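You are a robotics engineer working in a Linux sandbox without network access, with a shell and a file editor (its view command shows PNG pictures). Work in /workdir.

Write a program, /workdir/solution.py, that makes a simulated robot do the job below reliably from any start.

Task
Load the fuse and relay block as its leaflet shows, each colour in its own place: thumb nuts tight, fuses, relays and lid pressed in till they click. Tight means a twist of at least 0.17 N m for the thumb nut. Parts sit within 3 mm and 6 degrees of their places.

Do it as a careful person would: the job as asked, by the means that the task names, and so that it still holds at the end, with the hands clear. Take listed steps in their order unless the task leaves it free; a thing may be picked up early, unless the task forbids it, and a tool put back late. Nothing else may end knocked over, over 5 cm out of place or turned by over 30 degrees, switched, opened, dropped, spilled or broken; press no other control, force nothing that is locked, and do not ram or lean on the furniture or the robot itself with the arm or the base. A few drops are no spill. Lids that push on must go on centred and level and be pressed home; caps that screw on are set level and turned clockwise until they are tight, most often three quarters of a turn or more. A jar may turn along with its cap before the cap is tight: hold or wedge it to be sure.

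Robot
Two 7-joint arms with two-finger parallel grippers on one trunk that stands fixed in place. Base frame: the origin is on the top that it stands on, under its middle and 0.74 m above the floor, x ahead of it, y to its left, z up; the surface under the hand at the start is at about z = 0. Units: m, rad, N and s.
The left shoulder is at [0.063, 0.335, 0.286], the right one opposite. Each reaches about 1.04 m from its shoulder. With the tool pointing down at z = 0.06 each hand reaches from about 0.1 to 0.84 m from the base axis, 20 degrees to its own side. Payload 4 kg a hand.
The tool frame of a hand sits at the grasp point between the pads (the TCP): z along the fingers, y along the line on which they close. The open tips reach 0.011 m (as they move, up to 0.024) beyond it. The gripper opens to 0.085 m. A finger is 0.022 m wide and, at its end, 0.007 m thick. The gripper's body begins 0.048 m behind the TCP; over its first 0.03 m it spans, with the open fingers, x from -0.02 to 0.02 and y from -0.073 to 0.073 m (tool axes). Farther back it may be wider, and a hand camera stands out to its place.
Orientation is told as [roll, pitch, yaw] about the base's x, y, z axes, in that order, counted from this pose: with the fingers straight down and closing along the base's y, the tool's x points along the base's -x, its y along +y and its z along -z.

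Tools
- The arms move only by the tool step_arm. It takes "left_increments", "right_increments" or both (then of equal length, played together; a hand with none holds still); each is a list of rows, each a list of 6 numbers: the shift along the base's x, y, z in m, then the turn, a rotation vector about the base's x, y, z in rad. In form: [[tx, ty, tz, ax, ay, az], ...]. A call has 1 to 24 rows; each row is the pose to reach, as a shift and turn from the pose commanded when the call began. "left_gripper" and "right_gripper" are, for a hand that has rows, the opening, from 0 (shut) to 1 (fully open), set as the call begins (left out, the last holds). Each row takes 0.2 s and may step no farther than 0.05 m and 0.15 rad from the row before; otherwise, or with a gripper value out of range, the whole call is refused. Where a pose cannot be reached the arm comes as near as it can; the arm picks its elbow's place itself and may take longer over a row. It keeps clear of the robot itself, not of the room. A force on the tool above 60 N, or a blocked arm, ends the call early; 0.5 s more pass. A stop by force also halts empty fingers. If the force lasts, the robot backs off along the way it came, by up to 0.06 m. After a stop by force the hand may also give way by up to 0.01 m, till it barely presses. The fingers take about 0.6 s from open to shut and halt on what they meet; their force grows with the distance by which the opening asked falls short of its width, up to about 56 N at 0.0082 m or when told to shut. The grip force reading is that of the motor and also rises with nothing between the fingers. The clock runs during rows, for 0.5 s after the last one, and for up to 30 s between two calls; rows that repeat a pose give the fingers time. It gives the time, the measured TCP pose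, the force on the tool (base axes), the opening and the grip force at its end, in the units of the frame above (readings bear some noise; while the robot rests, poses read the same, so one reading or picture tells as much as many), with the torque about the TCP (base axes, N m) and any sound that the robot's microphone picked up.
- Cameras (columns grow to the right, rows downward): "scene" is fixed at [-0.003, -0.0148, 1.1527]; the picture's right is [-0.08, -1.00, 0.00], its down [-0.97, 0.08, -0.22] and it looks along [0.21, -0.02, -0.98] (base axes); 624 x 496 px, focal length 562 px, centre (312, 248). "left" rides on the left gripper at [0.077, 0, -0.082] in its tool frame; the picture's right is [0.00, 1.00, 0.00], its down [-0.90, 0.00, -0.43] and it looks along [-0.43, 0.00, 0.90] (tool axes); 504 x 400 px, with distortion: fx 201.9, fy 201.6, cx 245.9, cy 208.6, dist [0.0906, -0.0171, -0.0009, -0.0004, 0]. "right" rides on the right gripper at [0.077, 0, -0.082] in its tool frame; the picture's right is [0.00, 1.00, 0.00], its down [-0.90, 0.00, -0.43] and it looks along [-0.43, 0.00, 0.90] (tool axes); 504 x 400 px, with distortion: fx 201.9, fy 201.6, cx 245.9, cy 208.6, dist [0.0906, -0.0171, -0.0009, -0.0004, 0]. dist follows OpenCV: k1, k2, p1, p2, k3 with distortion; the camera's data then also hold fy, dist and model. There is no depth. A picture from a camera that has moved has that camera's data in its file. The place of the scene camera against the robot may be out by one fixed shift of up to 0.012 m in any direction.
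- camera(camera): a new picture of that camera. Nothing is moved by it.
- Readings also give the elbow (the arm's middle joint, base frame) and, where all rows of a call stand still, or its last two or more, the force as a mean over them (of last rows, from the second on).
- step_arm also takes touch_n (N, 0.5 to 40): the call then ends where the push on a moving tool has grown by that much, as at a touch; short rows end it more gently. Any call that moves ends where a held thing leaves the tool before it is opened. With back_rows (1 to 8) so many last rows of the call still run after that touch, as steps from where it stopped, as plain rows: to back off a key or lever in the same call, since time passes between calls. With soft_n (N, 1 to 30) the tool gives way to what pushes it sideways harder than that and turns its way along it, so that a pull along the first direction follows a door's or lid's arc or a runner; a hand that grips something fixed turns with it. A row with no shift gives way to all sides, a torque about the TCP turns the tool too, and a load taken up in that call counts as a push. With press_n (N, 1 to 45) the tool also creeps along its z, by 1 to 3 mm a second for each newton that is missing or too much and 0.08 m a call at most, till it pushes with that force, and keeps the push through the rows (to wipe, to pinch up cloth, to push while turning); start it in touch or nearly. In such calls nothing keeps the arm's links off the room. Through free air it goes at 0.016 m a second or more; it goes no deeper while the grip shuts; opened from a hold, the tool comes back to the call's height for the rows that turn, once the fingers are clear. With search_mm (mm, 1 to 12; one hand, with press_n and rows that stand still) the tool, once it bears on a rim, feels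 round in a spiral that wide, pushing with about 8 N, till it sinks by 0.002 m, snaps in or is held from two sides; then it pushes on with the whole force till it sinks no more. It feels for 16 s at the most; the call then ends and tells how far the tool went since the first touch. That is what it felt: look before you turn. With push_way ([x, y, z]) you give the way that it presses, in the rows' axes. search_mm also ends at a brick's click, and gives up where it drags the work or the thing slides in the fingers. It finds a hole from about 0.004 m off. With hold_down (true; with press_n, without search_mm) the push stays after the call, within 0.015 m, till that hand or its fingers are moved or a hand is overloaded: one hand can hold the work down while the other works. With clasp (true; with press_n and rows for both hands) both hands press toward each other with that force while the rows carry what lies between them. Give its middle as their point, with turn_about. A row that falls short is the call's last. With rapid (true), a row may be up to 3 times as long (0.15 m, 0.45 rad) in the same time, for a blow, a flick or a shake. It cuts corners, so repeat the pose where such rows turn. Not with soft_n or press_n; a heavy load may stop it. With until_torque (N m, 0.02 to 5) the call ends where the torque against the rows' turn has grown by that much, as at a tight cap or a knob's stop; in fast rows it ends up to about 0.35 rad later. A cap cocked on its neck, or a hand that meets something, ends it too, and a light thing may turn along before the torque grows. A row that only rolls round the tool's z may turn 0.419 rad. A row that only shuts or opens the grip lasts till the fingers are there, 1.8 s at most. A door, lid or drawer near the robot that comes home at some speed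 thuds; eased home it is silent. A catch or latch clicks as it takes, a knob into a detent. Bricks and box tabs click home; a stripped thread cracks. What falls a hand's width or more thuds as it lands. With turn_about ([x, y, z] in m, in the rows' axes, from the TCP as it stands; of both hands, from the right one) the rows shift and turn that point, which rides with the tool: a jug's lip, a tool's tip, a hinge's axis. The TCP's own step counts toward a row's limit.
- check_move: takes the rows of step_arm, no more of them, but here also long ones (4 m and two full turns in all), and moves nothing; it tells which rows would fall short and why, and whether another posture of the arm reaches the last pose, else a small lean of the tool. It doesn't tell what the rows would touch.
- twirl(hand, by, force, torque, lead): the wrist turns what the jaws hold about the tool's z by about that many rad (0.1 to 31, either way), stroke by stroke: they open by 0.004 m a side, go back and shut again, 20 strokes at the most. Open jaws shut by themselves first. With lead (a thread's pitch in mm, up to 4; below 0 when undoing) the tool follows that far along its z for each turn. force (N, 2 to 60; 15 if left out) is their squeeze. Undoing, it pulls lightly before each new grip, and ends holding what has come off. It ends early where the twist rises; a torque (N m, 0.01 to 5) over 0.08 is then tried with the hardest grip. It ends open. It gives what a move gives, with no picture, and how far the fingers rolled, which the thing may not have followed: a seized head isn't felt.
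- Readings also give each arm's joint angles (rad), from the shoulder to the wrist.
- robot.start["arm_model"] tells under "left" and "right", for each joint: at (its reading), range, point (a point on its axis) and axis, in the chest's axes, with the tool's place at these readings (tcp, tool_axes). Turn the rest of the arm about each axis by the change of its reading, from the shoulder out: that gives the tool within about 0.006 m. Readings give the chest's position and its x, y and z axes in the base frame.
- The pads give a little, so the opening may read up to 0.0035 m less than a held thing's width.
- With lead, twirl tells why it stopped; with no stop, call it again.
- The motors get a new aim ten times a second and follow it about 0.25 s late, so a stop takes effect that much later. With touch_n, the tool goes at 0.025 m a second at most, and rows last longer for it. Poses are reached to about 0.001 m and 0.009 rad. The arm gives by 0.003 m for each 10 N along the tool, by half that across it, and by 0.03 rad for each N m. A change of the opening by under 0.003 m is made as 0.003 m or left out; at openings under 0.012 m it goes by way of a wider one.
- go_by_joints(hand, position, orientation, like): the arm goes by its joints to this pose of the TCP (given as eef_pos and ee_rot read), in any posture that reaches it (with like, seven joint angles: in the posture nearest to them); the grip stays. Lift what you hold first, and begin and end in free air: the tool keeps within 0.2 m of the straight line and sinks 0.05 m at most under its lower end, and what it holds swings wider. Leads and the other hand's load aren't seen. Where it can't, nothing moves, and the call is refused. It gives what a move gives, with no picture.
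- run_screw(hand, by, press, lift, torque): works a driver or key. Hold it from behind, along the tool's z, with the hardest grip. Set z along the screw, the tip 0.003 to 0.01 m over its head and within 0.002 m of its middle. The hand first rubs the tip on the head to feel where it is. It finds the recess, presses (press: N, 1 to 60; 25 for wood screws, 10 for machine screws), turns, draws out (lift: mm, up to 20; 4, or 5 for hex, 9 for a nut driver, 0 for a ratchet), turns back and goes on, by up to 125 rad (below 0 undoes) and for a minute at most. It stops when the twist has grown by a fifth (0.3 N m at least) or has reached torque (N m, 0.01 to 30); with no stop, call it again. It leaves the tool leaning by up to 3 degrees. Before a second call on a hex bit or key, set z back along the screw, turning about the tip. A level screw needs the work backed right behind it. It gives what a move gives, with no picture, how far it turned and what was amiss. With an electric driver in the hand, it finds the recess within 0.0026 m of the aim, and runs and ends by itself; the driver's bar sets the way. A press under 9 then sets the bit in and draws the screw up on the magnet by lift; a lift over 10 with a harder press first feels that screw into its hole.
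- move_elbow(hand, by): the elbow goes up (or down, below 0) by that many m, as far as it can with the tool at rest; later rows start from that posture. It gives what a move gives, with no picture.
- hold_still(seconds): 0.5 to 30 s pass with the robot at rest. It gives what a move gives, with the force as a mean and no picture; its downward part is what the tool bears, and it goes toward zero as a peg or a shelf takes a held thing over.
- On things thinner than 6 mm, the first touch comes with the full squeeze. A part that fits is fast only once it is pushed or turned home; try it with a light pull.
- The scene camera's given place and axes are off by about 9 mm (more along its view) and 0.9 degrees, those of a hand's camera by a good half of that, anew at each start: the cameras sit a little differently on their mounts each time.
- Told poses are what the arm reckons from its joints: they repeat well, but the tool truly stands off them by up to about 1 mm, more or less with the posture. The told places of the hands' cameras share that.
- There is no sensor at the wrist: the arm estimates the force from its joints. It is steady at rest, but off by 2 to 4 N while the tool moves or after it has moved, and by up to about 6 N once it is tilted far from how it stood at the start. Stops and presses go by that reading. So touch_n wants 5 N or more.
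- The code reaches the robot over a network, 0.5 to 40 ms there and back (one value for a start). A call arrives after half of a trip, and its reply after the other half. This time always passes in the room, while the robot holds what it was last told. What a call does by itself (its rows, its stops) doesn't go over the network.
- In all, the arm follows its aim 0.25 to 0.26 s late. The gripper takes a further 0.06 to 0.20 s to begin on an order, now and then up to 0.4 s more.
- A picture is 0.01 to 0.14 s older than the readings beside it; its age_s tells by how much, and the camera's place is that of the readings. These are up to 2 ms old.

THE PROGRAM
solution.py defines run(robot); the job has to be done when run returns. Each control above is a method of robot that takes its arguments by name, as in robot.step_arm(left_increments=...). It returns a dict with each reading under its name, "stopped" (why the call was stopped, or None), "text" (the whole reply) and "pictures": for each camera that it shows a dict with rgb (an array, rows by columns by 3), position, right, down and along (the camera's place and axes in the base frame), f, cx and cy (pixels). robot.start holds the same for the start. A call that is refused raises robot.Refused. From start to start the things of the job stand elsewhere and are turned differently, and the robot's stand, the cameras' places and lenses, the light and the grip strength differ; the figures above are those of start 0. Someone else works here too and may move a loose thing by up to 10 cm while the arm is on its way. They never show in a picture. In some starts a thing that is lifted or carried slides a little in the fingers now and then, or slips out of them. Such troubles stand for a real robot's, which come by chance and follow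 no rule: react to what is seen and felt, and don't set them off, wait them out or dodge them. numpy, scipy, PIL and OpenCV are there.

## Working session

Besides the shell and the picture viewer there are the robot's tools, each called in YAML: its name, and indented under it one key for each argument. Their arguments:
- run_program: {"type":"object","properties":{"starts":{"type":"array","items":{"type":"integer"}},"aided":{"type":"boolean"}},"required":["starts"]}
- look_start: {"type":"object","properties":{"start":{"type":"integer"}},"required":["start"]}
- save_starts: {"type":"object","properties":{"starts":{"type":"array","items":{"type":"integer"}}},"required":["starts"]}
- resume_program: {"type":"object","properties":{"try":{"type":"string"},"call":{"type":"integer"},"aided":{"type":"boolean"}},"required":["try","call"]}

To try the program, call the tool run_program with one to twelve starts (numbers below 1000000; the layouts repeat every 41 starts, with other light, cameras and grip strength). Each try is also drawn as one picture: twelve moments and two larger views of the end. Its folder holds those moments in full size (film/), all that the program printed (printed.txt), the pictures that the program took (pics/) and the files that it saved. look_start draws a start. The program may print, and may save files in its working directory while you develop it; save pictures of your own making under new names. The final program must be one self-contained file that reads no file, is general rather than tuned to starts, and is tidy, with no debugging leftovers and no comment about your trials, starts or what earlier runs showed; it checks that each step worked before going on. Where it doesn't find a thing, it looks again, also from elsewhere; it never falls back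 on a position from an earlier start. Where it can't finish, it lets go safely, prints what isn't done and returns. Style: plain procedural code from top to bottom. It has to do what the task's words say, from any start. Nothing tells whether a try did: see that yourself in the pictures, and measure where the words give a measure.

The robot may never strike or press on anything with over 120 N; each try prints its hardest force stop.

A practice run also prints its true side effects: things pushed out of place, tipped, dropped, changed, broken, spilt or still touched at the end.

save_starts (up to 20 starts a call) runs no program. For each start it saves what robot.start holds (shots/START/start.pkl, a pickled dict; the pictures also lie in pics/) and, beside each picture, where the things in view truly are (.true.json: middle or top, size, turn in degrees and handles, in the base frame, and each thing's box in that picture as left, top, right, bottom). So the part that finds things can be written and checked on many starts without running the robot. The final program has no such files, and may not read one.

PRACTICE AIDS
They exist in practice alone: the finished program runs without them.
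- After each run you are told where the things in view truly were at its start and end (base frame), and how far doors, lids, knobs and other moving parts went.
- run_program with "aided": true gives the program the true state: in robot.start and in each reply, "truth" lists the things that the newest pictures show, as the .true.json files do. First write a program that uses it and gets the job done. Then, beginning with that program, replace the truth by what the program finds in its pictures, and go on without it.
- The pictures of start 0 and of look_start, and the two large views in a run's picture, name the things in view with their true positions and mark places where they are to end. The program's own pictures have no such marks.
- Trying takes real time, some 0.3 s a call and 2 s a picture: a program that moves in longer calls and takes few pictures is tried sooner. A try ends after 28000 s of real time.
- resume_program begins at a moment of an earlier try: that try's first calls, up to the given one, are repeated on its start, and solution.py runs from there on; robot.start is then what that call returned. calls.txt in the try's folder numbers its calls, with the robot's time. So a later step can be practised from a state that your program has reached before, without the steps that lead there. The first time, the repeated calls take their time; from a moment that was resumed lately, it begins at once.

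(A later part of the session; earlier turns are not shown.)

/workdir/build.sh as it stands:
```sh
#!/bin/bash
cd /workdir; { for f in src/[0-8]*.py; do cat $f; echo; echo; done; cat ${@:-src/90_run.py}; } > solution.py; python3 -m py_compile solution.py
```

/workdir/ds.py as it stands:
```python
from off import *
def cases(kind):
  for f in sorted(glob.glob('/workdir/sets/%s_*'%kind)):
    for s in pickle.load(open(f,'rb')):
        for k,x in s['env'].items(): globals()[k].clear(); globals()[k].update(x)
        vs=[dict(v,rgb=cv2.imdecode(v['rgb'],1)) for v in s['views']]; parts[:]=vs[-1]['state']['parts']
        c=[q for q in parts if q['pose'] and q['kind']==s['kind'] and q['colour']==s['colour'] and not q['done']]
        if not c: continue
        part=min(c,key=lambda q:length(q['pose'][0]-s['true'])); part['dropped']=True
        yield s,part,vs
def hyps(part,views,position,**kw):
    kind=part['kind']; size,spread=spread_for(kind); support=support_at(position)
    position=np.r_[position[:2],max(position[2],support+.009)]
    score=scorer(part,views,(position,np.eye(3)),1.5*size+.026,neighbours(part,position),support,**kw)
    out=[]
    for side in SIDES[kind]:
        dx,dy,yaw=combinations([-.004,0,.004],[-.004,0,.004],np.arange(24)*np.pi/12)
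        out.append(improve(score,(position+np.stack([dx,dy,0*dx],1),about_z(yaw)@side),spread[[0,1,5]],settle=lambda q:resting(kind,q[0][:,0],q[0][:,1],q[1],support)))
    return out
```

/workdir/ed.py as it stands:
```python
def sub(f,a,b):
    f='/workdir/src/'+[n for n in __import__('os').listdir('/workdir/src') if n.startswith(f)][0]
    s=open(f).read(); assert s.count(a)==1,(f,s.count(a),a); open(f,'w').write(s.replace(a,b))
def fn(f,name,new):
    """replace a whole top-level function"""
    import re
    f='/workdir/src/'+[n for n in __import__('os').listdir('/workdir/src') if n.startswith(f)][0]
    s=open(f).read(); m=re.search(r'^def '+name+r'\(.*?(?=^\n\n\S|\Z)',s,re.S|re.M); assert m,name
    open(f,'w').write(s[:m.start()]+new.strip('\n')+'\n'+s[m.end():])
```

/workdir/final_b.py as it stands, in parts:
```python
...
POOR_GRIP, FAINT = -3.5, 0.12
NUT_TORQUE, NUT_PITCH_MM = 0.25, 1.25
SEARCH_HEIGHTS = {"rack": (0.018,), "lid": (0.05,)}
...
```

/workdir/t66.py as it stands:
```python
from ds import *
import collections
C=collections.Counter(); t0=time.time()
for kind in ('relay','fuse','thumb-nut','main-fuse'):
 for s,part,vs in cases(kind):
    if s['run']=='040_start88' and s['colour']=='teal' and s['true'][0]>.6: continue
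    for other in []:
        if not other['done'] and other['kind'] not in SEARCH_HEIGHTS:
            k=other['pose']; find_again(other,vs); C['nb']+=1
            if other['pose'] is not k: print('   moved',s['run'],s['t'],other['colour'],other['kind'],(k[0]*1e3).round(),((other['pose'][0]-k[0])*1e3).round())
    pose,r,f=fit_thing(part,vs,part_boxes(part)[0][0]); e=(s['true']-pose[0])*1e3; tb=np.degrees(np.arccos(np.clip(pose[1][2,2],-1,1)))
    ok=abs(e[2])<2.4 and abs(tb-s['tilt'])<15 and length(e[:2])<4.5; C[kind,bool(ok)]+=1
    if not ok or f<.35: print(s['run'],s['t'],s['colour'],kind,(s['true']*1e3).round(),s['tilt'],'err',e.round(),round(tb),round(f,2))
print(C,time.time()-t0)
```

run_program:
  starts: [400,401,402,403,404,405]
  aided: true

```text
start 400: the program ran to its end; ended at 770 s after 244 calls; force stops 0; side effects: none; picture: runs/059_start400/film.png
truly, at the start (base frame, m): main fuse middle [0.161, -0.022, 0.007], turned 105.0 degrees; maxi fuse middle [0.241, -0.331, 0.005], turned 33.0 degrees; maxi fuse middle [0.185, -0.243, 0.005], turned 180.0 degrees; maxi fuse middle [0.353, -0.619, 0.005], turned 19.0 degrees; maxi fuse middle [0.553, -0.42, 0.005], turned 106.0 degrees; maxi fuse middle [0.64, -0.491, 0.005], turned -49.0 degrees; maxi fuse middle [0.414, -0.564, 0.005], turned 168.0 degrees; maxi fuse middle [0.304, -0.288, 0.008], turned -156.0 degrees; plug-in relay middle [0.156, -0.364, 0.011], turned -59.0 degrees; plug-in relay middle [0.47, -0.21, 0.011], turned -21.0 degrees; plug-in relay middle [0.153, -0.183, 0.011], turned 3.0 degrees; plug-in relay middle [0.437, -0.632, 0.011], turned -24.0 degrees; plug-in relay middle [0.462, -0.294, 0.011], turned 2.0 degrees; thumb nut middle [0.218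, 0.069, 0.013], turned 17.0 degrees; thumb nut middle [0.351, 0.263, 0.013], turned -64.0 degrees; fuse block lid middle [0.487, 0.23, 0.036], turned 99.0 degrees
truly, at the end (base frame, m): main fuse middle [0.378, -0.089, 0.059], turned 90.0 degrees; maxi fuse middle [0.241, -0.331, 0.005], turned 33.0 degrees; maxi fuse middle [0.185, -0.243, 0.005], turned 180.0 degrees; maxi fuse middle [0.11, -0.454, 0.005], turned -67.0 degrees; maxi fuse middle [0.353, -0.619, 0.005], turned 19.0 degrees; maxi fuse middle [0.553, -0.42, 0.005], turned 106.0 degrees; maxi fuse middle [0.64, -0.491, 0.005], turned -49.0 degrees; maxi fuse middle [0.414, -0.564, 0.005], turned 168.0 degrees; maxi fuse middle [0.304, -0.288, 0.008], turned -156.0 degrees; plug-in relay middle [0.095, -0.559, 0.011], turned 69.0 degrees; plug-in relay middle [0.156, -0.364, 0.011], turned -59.0 degrees; plug-in relay middle [0.47, -0.21, 0.011], turned -21.0 degrees; plug-in relay middle [0.153, -0.183, 0.011], turned 3.0 degrees; plug-in relay middle [0.437, -0.632, 0.011], turned -24.0 degrees; plug-in relay middle [0.462, -0.294, 0.011], turned 2.0 degrees; thumb nut middle [0.377, -0.114, 0.066], turned 22.0 degrees
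asked 0.25: past light grip (1.7 N) by: END 12 | loose -33 | 15 N 8 | 59 N 32 crack False
asked 0.40: past light grip (1.1 N) by: END 20 | loose -24 | 16 N 2 | 59 N 26 crack False

start 401: the program ran to its end; ended at 780 s after 246 calls; force stops 0; side effects: none; picture: runs/059_start401/film.png
truly, at the start (base frame, m): main fuse middle [0.197, 0.173, 0.007], turned -97.0 degrees; maxi fuse middle [0.185, 0.0, 0.005], turned -109.0 degrees; maxi fuse middle [0.121, -0.224, 0.005], turned 174.0 degrees; maxi fuse middle [0.326, -0.213, 0.005], turned 2.0 degrees; maxi fuse middle [0.457, -0.139, 0.005], turned -99.0 degrees; maxi fuse middle [0.189, -0.438, 0.005], turned 6.0 degrees; maxi fuse middle [0.568, -0.299, 0.005], turned -46.0 degrees; maxi fuse middle [0.399, -0.186, 0.005], turned -33.0 degrees; maxi fuse middle [0.196, -0.085, 0.005], turned -93.0 degrees; plug-in relay middle [0.428, 0.048, 0.011], turned 3.0 degrees; plug-in relay middle [0.259, -0.211, 0.011], turned 105.0 degrees; plug-in relay middle [0.478, -0.075, 0.011], turned -153.0 degrees; plug-in relay middle [0.099, -0.161, 0.011], turned 91.0 degrees; plug-in relay middle [0.615, -0.448, 0.011], turned 138.0 degrees; plug-in relay middle [0.451, -0.553, 0.011], turned -126.0 degrees; thumb nut middle [0.362, 0.172, 0.013], turned -108.0 degrees
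truly, at the end (base frame, m): main fuse middle [0.378, 0.011, 0.059], turned 90.0 degrees; maxi fuse middle [0.185, 0.0, 0.005], turned -109.0 degrees; maxi fuse middle [0.121, -0.224, 0.005], turned 174.0 degrees; maxi fuse middle [0.326, -0.213, 0.005], turned 2.0 degrees; maxi fuse middle [0.457, -0.139, 0.005], turned -99.0 degrees; maxi fuse middle [0.189, -0.438, 0.005], turned 6.0 degrees; maxi fuse middle [0.568, -0.299, 0.005], turned -46.0 degrees; maxi fuse middle [0.399, -0.186, 0.005], turned -33.0 degrees; maxi fuse middle [0.196, -0.085, 0.005], turned -93.0 degrees; plug-in relay middle [0.428, 0.048, 0.011], turned 3.0 degrees; plug-in relay middle [0.259, -0.211, 0.011], turned 105.0 degrees; plug-in relay middle [0.478, -0.075, 0.011], turned -153.0 degrees; plug-in relay middle [0.099, -0.161, 0.011], turned 91.0 degrees; plug-in relay middle [0.615, -0.448, 0.011], turned 138.0 degrees; plug-in relay middle [0.451, -0.553, 0.011], turned -126.0 degrees; thumb nut middle [0.377, -0.014, 0.066], turned -131.0 degrees
asked 0.25: past light grip (2.7 N) by: END 20 | loose -25 | 18 N 9 | 65 N 33 crack False
asked 0.40: past light grip (1.5 N) by: END 27 | loose -16 | 15 N 7 | 65 N 34 crack False

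start 402: the program ran to its end; ended at 813 s after 268 calls; force stops 0; side effects: none; picture: runs/059_start402/film.png
truly, at the start (base frame, m): main fuse middle [0.236, 0.366, 0.007], turned 10.0 degrees; maxi fuse middle [0.308, -0.086, 0.007], turned -158.0 degrees; maxi fuse middle [0.397, -0.389, 0.005], turned 136.0 degrees; maxi fuse middle [0.613, -0.34, 0.005], turned 63.0 degrees; maxi fuse middle [0.45, 0.09, 0.005], turned -140.0 degrees; maxi fuse middle [0.438, 0.001, 0.005], turned 142.0 degrees; maxi fuse middle [0.52, -0.408, 0.005], turned 147.0 degrees; maxi fuse middle [0.206, 0.011, 0.005], turned 12.0 degrees; plug-in relay middle [0.125, 0.039, 0.011], turned 171.0 degrees; plug-in relay middle [0.595, -0.216, 0.011], turned -42.0 degrees; plug-in relay middle [0.169, -0.39, 0.011], turned -91.0 degrees; plug-in relay middle [0.2, -0.095, 0.011], turned 120.0 degrees; plug-in relay middle [0.449, -0.096, 0.011], turned 111.0 degrees; thumb nut middle [0.16, 0.231, 0.013], turned 89.0 degrees; thumb nut middle [0.219, 0.16, 0.013], turned -31.0 degrees; fuse block lid middle [0.419, 0.386, 0.036], turned -94.0 degrees
truly, at the end (base frame, m): main fuse middle [0.376, 0.112, 0.059], turned 90.0 degrees; maxi fuse middle [0.308, -0.086, 0.007], turned -158.0 degrees; maxi fuse middle [0.397, -0.389, 0.005], turned 136.0 degrees; maxi fuse middle [0.613, -0.34, 0.005], turned 63.0 degrees; maxi fuse middle [0.45, 0.09, 0.005], turned -140.0 degrees; maxi fuse middle [0.438, 0.001, 0.005], turned 142.0 degrees; maxi fuse middle [0.206, 0.011, 0.005], turned 12.0 degrees; plug-in relay middle [0.125, 0.039, 0.011], turned 171.0 degrees; plug-in relay middle [0.169, -0.39, 0.011], turned -91.0 degrees; plug-in relay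 middle [0.072, -0.197, 0.011], turned 69.0 degrees; plug-in relay middle [0.2, -0.095, 0.011], turned 120.0 degrees; plug-in relay middle [0.449, -0.096, 0.011], turned 111.0 degrees; thumb nut middle [0.377, 0.086, 0.066], turned 150.0 degrees; thumb nut middle [0.377, 0.137, 0.066], turned 38.0 degrees; fuse block lid middle [0.419, 0.386, 0.036], turned -94.0 degrees; fuse block leaflet middle [0.624, 0.06, 0.133], turned -90.0 degrees
asked 0.25: past light grip (1.6 N) by: END 15 | loose -29 | 16 N 9 | 55 N 30 crack False
asked 0.40: past light grip (1.4 N) by: END 5 | loose -39 | 15 N 0 | 55 N 17 crack False

start 403: the program ran to its end; ended at 853 s after 292 calls; force stops 0; side effects: none; picture: runs/059_start403/film.png
truly, at the start (base frame, m): main fuse middle [0.119, 0.543, 0.007], turned 98.0 degrees; maxi fuse middle [0.147, -0.21, 0.005], turned 102.0 degrees; maxi fuse middle [0.18, 0.068, 0.005], turned 88.0 degrees; maxi fuse middle [0.199, 0.166, 0.005], turned -107.0 degrees; maxi fuse middle [0.437, 0.128, 0.005], turned 154.0 degrees; maxi fuse middle [0.201, -0.138, 0.005], turned 110.0 degrees; maxi fuse middle [0.128, 0.172, 0.005], turned 17.0 degrees; maxi fuse middle [0.236, -0.029, 0.005], turned -125.0 degrees; plug-in relay middle [0.151, -0.018, 0.011], turned 166.0 degrees; plug-in relay middle [0.395, -0.294, 0.011], turned -82.0 degrees; plug-in relay middle [0.484, 0.224, 0.011], turned -77.0 degrees; plug-in relay middle [0.441, 0.018, 0.011], turned -179.0 degrees; plug-in relay middle [0.543, -0.104, 0.011], turned 130.0 degrees; plug-in relay middle [0.563, -0.179, 0.011], turned 117.0 degrees; thumb nut middle [0.229, 0.334, 0.013], turned -67.0 degrees; thumb nut middle [0.153, 0.326, 0.013],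 turned 156.0 degrees
truly, at the end (base frame, m): main fuse middle [0.377, 0.21, 0.059], turned -91.0 degrees; maxi fuse middle [0.18, 0.068, 0.005], turned 88.0 degrees; maxi fuse middle [0.199, 0.166, 0.005], turned -107.0 degrees; maxi fuse middle [0.437, 0.128, 0.005], turned 154.0 degrees; maxi fuse middle [0.128, 0.172, 0.005], turned 17.0 degrees; maxi fuse middle [0.236, -0.029, 0.005], turned -125.0 degrees; plug-in relay middle [0.395, -0.294, 0.011], turned -82.0 degrees; plug-in relay middle [0.484, 0.224, 0.011], turned -77.0 degrees; plug-in relay middle [0.441, 0.018, 0.011], turned -179.0 degrees; plug-in relay middle [0.543, -0.104, 0.011], turned 130.0 degrees; plug-in relay middle [0.563, -0.179, 0.011], turned 117.0 degrees; thumb nut middle [0.377, 0.237, 0.066], turned 120.0 degrees; thumb nut middle [0.377, 0.186, 0.066], turned 92.0 degrees; fuse block lid middle [0.456, 0.517, 0.036], turned -170.0 degrees; fuse block leaflet middle [0.623, 0.152, 0.133], turned -91.0 degrees; fuse board middle [0.306, -0.137, 0.009], turned -87.0 degrees
asked 0.25: past light grip (3.1 N) by: END 24 | loose -20 | 22 N 8 | 75 N 36 crack False
asked 0.40: past light grip (2.2 N) by: END 26 | loose -18 | 22 N 10 | 75 N 37 crack False

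start 404: the program ran to its end; ended at 812 s after 261 calls; force stops 0; side effects: none; picture: runs/059_start404/film.png
truly, at the start (base frame, m): main fuse middle [0.236, 0.26, 0.007], turned 82.0 degrees; maxi fuse middle [0.554, -0.361, 0.005], turned 88.0 degrees; maxi fuse middle [0.428, -0.42, 0.005], turned -14.0 degrees; maxi fuse middle [0.219, 0.078, 0.005], turned -140.0 degrees; maxi fuse middle [0.426, -0.02, 0.005], turned -90.0 degrees; maxi fuse middle [0.098, -0.248, 0.005], turned -81.0 degrees; maxi fuse middle [0.159, -0.128, 0.005], turned 19.0 degrees; maxi fuse middle [0.218, -0.085, 0.005], turned -73.0 degrees; maxi fuse middle [0.469, -0.104, 0.005], turned 120.0 degrees; plug-in relay middle [0.152, -0.051, 0.011], turned -149.0 degrees; plug-in relay middle [0.279, -0.397, 0.011], turned -70.0 degrees; plug-in relay middle [0.354, -0.399, 0.011], turned -122.0 degrees; plug-in relay middle [0.626, -0.217, 0.011], turned 66.0 degrees; plug-in relay middle [0.539, -0.265, 0.011], turned 160.0 degrees; plug-in relay middle [0.5, 0.08, 0.011], turned -74.0 degrees; thumb nut middle [0.252, 0.405, 0.013], turned -89.0 degrees
truly, at the end (base frame, m): main fuse middle [0.377, 0.112, 0.059], turned 89.0 degrees; maxi fuse middle [0.554, -0.361, 0.005], turned 88.0 degrees; maxi fuse middle [0.428, -0.42, 0.005], turned -14.0 degrees; maxi fuse middle [0.219, 0.078, 0.005], turned -140.0 degrees; maxi fuse middle [0.426, -0.02, 0.005], turned -90.0 degrees; maxi fuse middle [0.098, -0.248, 0.005], turned -81.0 degrees; maxi fuse middle [0.159, -0.128, 0.005], turned 19.0 degrees; maxi fuse middle [0.218, -0.085, 0.005], turned -73.0 degrees; maxi fuse middle [0.469, -0.104, 0.005], turned 120.0 degrees; plug-in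 relay middle [0.152, -0.051, 0.011], turned -149.0 degrees; plug-in relay middle [0.279, -0.397, 0.011], turned -70.0 degrees; plug-in relay middle [0.354, -0.399, 0.011], turned -122.0 degrees; plug-in relay middle [0.626, -0.217, 0.011], turned 66.0 degrees; plug-in relay middle [0.539, -0.265, 0.011], turned 160.0 degrees; plug-in relay middle [0.5, 0.08, 0.011], turned -74.0 degrees; thumb nut middle [0.377, 0.086, 0.066], turned -164.0 degrees
asked 0.25: past light grip (1.7 N) by: END 13 | loose -32 | 19 N 8 | 65 N 34 crack False
asked 0.40: past light grip (2.2 N) by: END 24 | loose -20 | 16 N 6 | 66 N 32 crack False

start 405: the program ran to its end; ended at 830 s after 277 calls; force stops 0; side effects: none; picture: runs/059_start405/film.png
truly, at the start (base frame, m): main fuse middle [0.468, 0.175, 0.007], turned 52.0 degrees; maxi fuse middle [0.422, -0.098, 0.005], turned 56.0 degrees; maxi fuse middle [0.661, -0.276, 0.005], turned 1.0 degrees; maxi fuse middle [0.356, -0.377, 0.005], turned 135.0 degrees; maxi fuse middle [0.252, -0.085, 0.005], turned -168.0 degrees; maxi fuse middle [0.375, -0.296, 0.005], turned -2.0 degrees; maxi fuse middle [0.174, 0.011, 0.005], turned 10.0 degrees; maxi fuse middle [0.473, 0.085, 0.005], turned -104.0 degrees; maxi fuse middle [0.163, -0.298, 0.005], turned 113.0 degrees; plug-in relay middle [0.188, -0.044, 0.011], turned 81.0 degrees; plug-in relay middle [0.253, -0.44, 0.011], turned 39.0 degrees; plug-in relay middle [0.459, -0.386, 0.011], turned 95.0 degrees; plug-in relay middle [0.101, -0.082, 0.011], turned -61.0 degrees; plug-in relay middle [0.183, -0.125, 0.011], turned -145.0 degrees; plug-in relay middle [0.489, -0.065, 0.011], turned 64.0 degrees; thumb nut middle [0.118, 0.446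, 0.013], turned 12.0 degrees
truly, at the end (base frame, m): main fuse middle [0.377, 0.112, 0.059], turned 90.0 degrees; maxi fuse middle [0.422, -0.098, 0.005], turned 56.0 degrees; maxi fuse middle [0.661, -0.276, 0.005], turned 1.0 degrees; maxi fuse middle [0.356, -0.377, 0.005], turned 135.0 degrees; maxi fuse middle [0.252, -0.085, 0.005], turned -168.0 degrees; maxi fuse middle [0.375, -0.296, 0.005], turned -2.0 degrees; maxi fuse middle [0.174, 0.011, 0.005], turned 10.0 degrees; maxi fuse middle [0.473, 0.085, 0.005], turned -104.0 degrees; maxi fuse middle [0.163, -0.298, 0.005], turned 113.0 degrees; plug-in relay middle [0.188, -0.044, 0.011], turned 81.0 degrees; plug-in relay middle [0.253, -0.44, 0.011], turned 39.0 degrees; plug-in relay middle [0.459, -0.386, 0.011], turned 95.0 degrees; plug-in relay middle [0.101, -0.082, 0.011], turned -61.0 degrees; plug-in relay middle [0.183, -0.125, 0.011], turned -145.0 degrees; plug-in relay middle [0.489, -0.065, 0.011], turned 64.0 degrees; thumb nut middle [0.377, 0.086, 0.066], turned -152.0 degrees
asked 0.25: past light grip (1.4 N) by: END 6 | loose -39 | 18 N 2 | 61 N 27 crack False
asked 0.40: past light grip (1.8 N) by: END 28 | loose -14 | 18 N 0 | 61 N 22 crack False
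```

```bash
cd /workdir; for r in runs/059_*; do echo $r; grep -E "twirl|HEARD|asked 0|!" $r/trace.txt | grep -v "twirl 12.0" | sed 's/the twist at the wrist rose to the torque asked for/STOP/' | cut -c1-130; done
```

```text
runs/059_start400
[39 c27]   !elbow step_arm left 87.2 [2.1, 0.65, 1.2, 2.04, -0.98, 0.53, -1.41] [261.9, -126.8, 163.3]
[43 c28]   !elbow move_elbow left 220.5 [1.6, 0.41, 0.4, 2.03, 0.19, 0.32, -2.51] [261.7, -127.0, 163.0]
[418 c155]       twirl 1.641 [377.3, -62.9, 96.8] STOP [0.15, 0.19, -0.09]
[442 c157]       twirl 0.0 [377.2, -63.6, 96.8] STOP [0.18, 0.27, 0.08]
[503 c187] asked 0.25: past light grip (1.7 N) by: END 12 | loose -33 | 15 N 8 | 59 N 32 crack False
[690 c210]       twirl 1.606 [377.5, -114.5, 96.3] STOP [-0.02, 0.01, 0.14]
[706 c212]       twirl 0.017 [377.2, -114.4, 95.7] STOP [0.24, 0.17, -0.1]
[768 c242] asked 0.40: past light grip (1.1 N) by: END 20 | loose -24 | 16 N 2 | 59 N 26 crack False
runs/059_start401
[423 c154]       twirl 1.658 [377.6, 35.4, 97.5] STOP [-0.07, 0.05, -0.21]
[447 c156]       twirl 0.017 [377.6, 35.4, 97.4] STOP [0.15, -0.06, -0.13]
[507 c187] asked 0.25: past light grip (2.7 N) by: END 20 | loose -25 | 18 N 9 | 65 N 33 crack False
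[702 c212]       twirl 1.588 [377.7, -13.6, 96.0] STOP [-0.12, -0.11, -0.14]
[719 c214]       twirl 0.017 [377.7, -13.7, 95.8] STOP [0.2, -0.01, -0.04]
[778 c244] asked 0.40: past light grip (1.5 N) by: END 27 | loose -16 | 15 N 7 | 65 N 34 crack False
runs/059_start402
[463 c179]       twirl 1.518 [377.3, 136.3, 96.2] STOP [0.03, -0.12, -0.09]
[479 c181]       twirl 0.0 [377.7, 136.2, 97.2] STOP [0.15, -0.06, -0.04]
[540 c211] asked 0.25: past light grip (1.6 N) by: END 15 | loose -29 | 16 N 9 | 55 N 30 crack False
[726 c234]       twirl 1.798 [376.7, 85.6, 97.2] STOP [0.3, -0.1, -0.03]
[751 c236]       twirl 0.017 [376.8, 85.5, 96.9] STOP [0.04, 0.21, -0.01]
[811 c266] asked 0.40: past light grip (1.4 N) by: END 5 | loose -39 | 15 N 0 | 55 N 17 crack False
runs/059_start403
[87 c58]   !elbow step_arm right 102.5 [1.99, 0.63, 0.99, 1.92, -0.71, 0.49, -1.72] [259.2, 166.2, 162.1]
[90 c59]   !elbow move_elbow right 201.5 [1.6, 0.48, 0.38, 1.9, 0.15, 0.38, -2.5] [259.4, 166.6, 162.2]
[463 c184]       twirl 1.641 [376.3, 237.1, 96.5] STOP [0.1, -0.21, -0.1]
[487 c186]       twirl 0.122 [376.3, 237.1, 96.6] STOP [-0.2, -0.13, -0.07]
[546 c216] asked 0.25: past light grip (3.1 N) by: END 24 | loose -20 | 22 N 8 | 75 N 36 crack False
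[776 c258]       twirl 1.588 [376.3, 185.2, 96.6] STOP [-0.05, 0.02, -0.09]
[792 c260]       twirl 0.017 [376.7, 186.0, 96.2] STOP [-0.06, 0.05, -0.12]
[851 c290] asked 0.40: past light grip (2.2 N) by: END 26 | loose -18 | 22 N 10 | 75 N 37 crack False
runs/059_start404
[425 c156]       twirl 1.553 [377.5, 136.5, 97.3] STOP [-0.14, 0.13, 0.01]
[449 c158]       twirl 0.0 [377.1, 136.7, 97.1] STOP [0.21, 0.06, 0.03]
[508 c189] asked 0.25: past light grip (1.7 N) by: END 13 | loose -32 | 19 N 8 | 65 N 34 crack False
[734 c227]       twirl 1.955 [377.0, 85.1, 96.2] STOP [-0.34, -0.19, -0.13]
[751 c229]       twirl 0.017 [376.9, 85.1, 96.6] STOP [-0.11, 0.03, -0.18]
[810 c259] asked 0.40: past light grip (2.2 N) by: END 24 | loose -20 | 16 N 6 | 66 N 32 crack False
runs/059_start405
[439 c167]       twirl 1.553 [377.2, 136.0, 96.1] STOP [0.03, 0.1, -0.13]
[464 c169]       twirl 0.0 [376.6, 135.1, 96.1] STOP [0.03, 0.02, -0.15]
[524 c200] asked 0.25: past light grip (1.4 N) by: END 6 | loose -39 | 18 N 2 | 61 N 27 crack False
[741 c243]       twirl 1.728 [376.9, 85.5, 95.1] STOP [-0.06, 0.08, -0.11]
[765 c245]       twirl 0.628 [377.0, 85.9, 96.4] STOP [-0.01, 0.21, -0.03]
[828 c275] asked 0.40: past light grip (1.8 N) by: END 28 | loose -14 | 18 N 0 | 61 N 22 crack False
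```

```bash
cd /workdir && python3 - <<'F'
from ed import *
sub('00','NUT_TORQUE, NUT_PITCH_MM = 0.25, 1.25','NUT_TORQUE, NUT_PITCH_MM = 0.4, 1.25')
F
grep -h "hardest press of base" runs/0[45]*/trace.txt | cut -c1-330 | head -3; grep -l "hardest press of base" runs/0[45]*/trace.txt
./build.sh && cp solution.py final_c.py && awk 'length>128' solution.py; python3 -m pyflakes solution.py 2>&1 | head; diff final_b.py solution.py; (timeout 500 python3 t66.py > v/t66_after.txt 2>&1; tail -1 v/t66_after.txt)
```

```text
[1395 c603]       step p [539.7, -232.4, 85.3] F [-1.2, -0.1, 0.2] w 44.4 | the right wrist leant on something, up to 44 N hardest press of base, trunk or arm so far: 39 N stopped in row 21 (right hand): the arm was blocked (hand on something outside)
[1421 c616]       step p [357.0, -27.8, 80.4] F [-1.4, -0.2, -0.6] w 28.0 | hardest press of base, trunk or arm so far: 39 N stopped in row 13 (right hand): TOUCH
[1423 c617]       step p [357.1, -28.1, 80.4] F [-1.0, 0.3, 0.1] w 28.0 | hardest press of base, trunk or arm so far: 39 N stopped in row 6 (right hand): TOUCH
runs/045_start228/trace.txt
python3.13: No module named pyflakes
9a10
> import re
106c107
< NUT_TORQUE, NUT_PITCH_MM = 0.25, 1.25
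---
> NUT_TORQUE, NUT_PITCH_MM = 0.4, 1.25
119a121
> stirred = []    # places where the hand may have loosened something that was home
330,331c332,337
<     sound = reply["text"].partition("heard:")[2].partition("\n")[0]
<     now.update(reply, snapped=now.get("snapped") or "snap" in sound or "click" in sound)
---
>     """Keeps a reply's readings and what was heard: a thing snaps or clicks as it goes home, and pops as it comes out."""
>     now.update(reply)
>     for sound in re.findall("snap|click|pop", reply["text"].partition("heard:")[2].partition("\n")[0]):
>         now["snapped"] = sound != "pop"
>         if sound == "pop":
>             stirred.extend(tool_pose(hand)[0] for hand in HANDS)
1583c1589
<     heights = SEARCH_HEIGHTS.get(part["kind"], (0.009, 0.02, 0.03, 0.054))
---
>     heights = SEARCH_HEIGHTS.get(part["kind"], (0.009, 0.02, 0.03, 0.054, 0.07, 0.085, 0.098))
1798c1804
<             proud = lower(robot, hand, shifted(goal, -0.004 * Z)) - 0.004
---
>             proud = lower(robot, hand, shifted(goal, -0.007 * Z)) - 0.007
1871,1872c1877,1878
<     let_go(robot, hand, 0.0035)
<     if not done and kind != "thumb nut":
---
>     let_go(robot, hand, 0.02 if kind == "lid" else 0.0035)
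>     if kind in PLUGS or (kind == "lid" and not (done and now["snapped"])):
1875c1881
<         part.update(pose=home, done=True)
---
>         part.update(pose=home, done=True, hand=hand, place=place_in_block)
1901a1908
>             stirred.append(part["pose"][0])
1914a1922,1938
> def all_still_home(robot):
>     """Presses once more on the fuses and relays that may have been loosened, and fits anew any that has come out.
>     Tells whether all are home."""
>     doubtful = [part for part in parts if part["done"] and part["kind"] in PLUGS
>                 and any(length((part["pose"][0] - spot)[:2]) < 0.045 for spot in stirred)]
>     stirred.clear()
>     for part in doubtful:
>         now["snapped"] = True
>         if not press_in(robot, part["hand"], part, part["pose"]):
>             part["done"] = False
>             lose(part, part["pose"][0], dropped=True)
>             if not fit_one(robot, part["kind"], part["colour"], part["place"]):
>                 undone.insert(0, f"{part['colour']} {part['kind']}")
>                 return False
>     return True
> 
> 
1990c2014
<         if not fit_one(robot, kind, colour, place_in_block):
---
>         if not (all_still_home(robot) and fit_one(robot, kind, colour, place_in_block)):
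2004c2028
<     for state in (now, shoulder, mount, white, block, fixtures, parts, setbacks, held):
---
>     for state in (now, shoulder, mount, white, block, fixtures, parts, setbacks, stirred, held):
Counter({('fuse', True): 99, ('relay', True): 59, ('thumb-nut', True): 18, ('fuse', False): 9, ('main-fuse', True): 8, ('relay', False): 5, ('thumb-nut', False): 2}) 98.8317244052887
```

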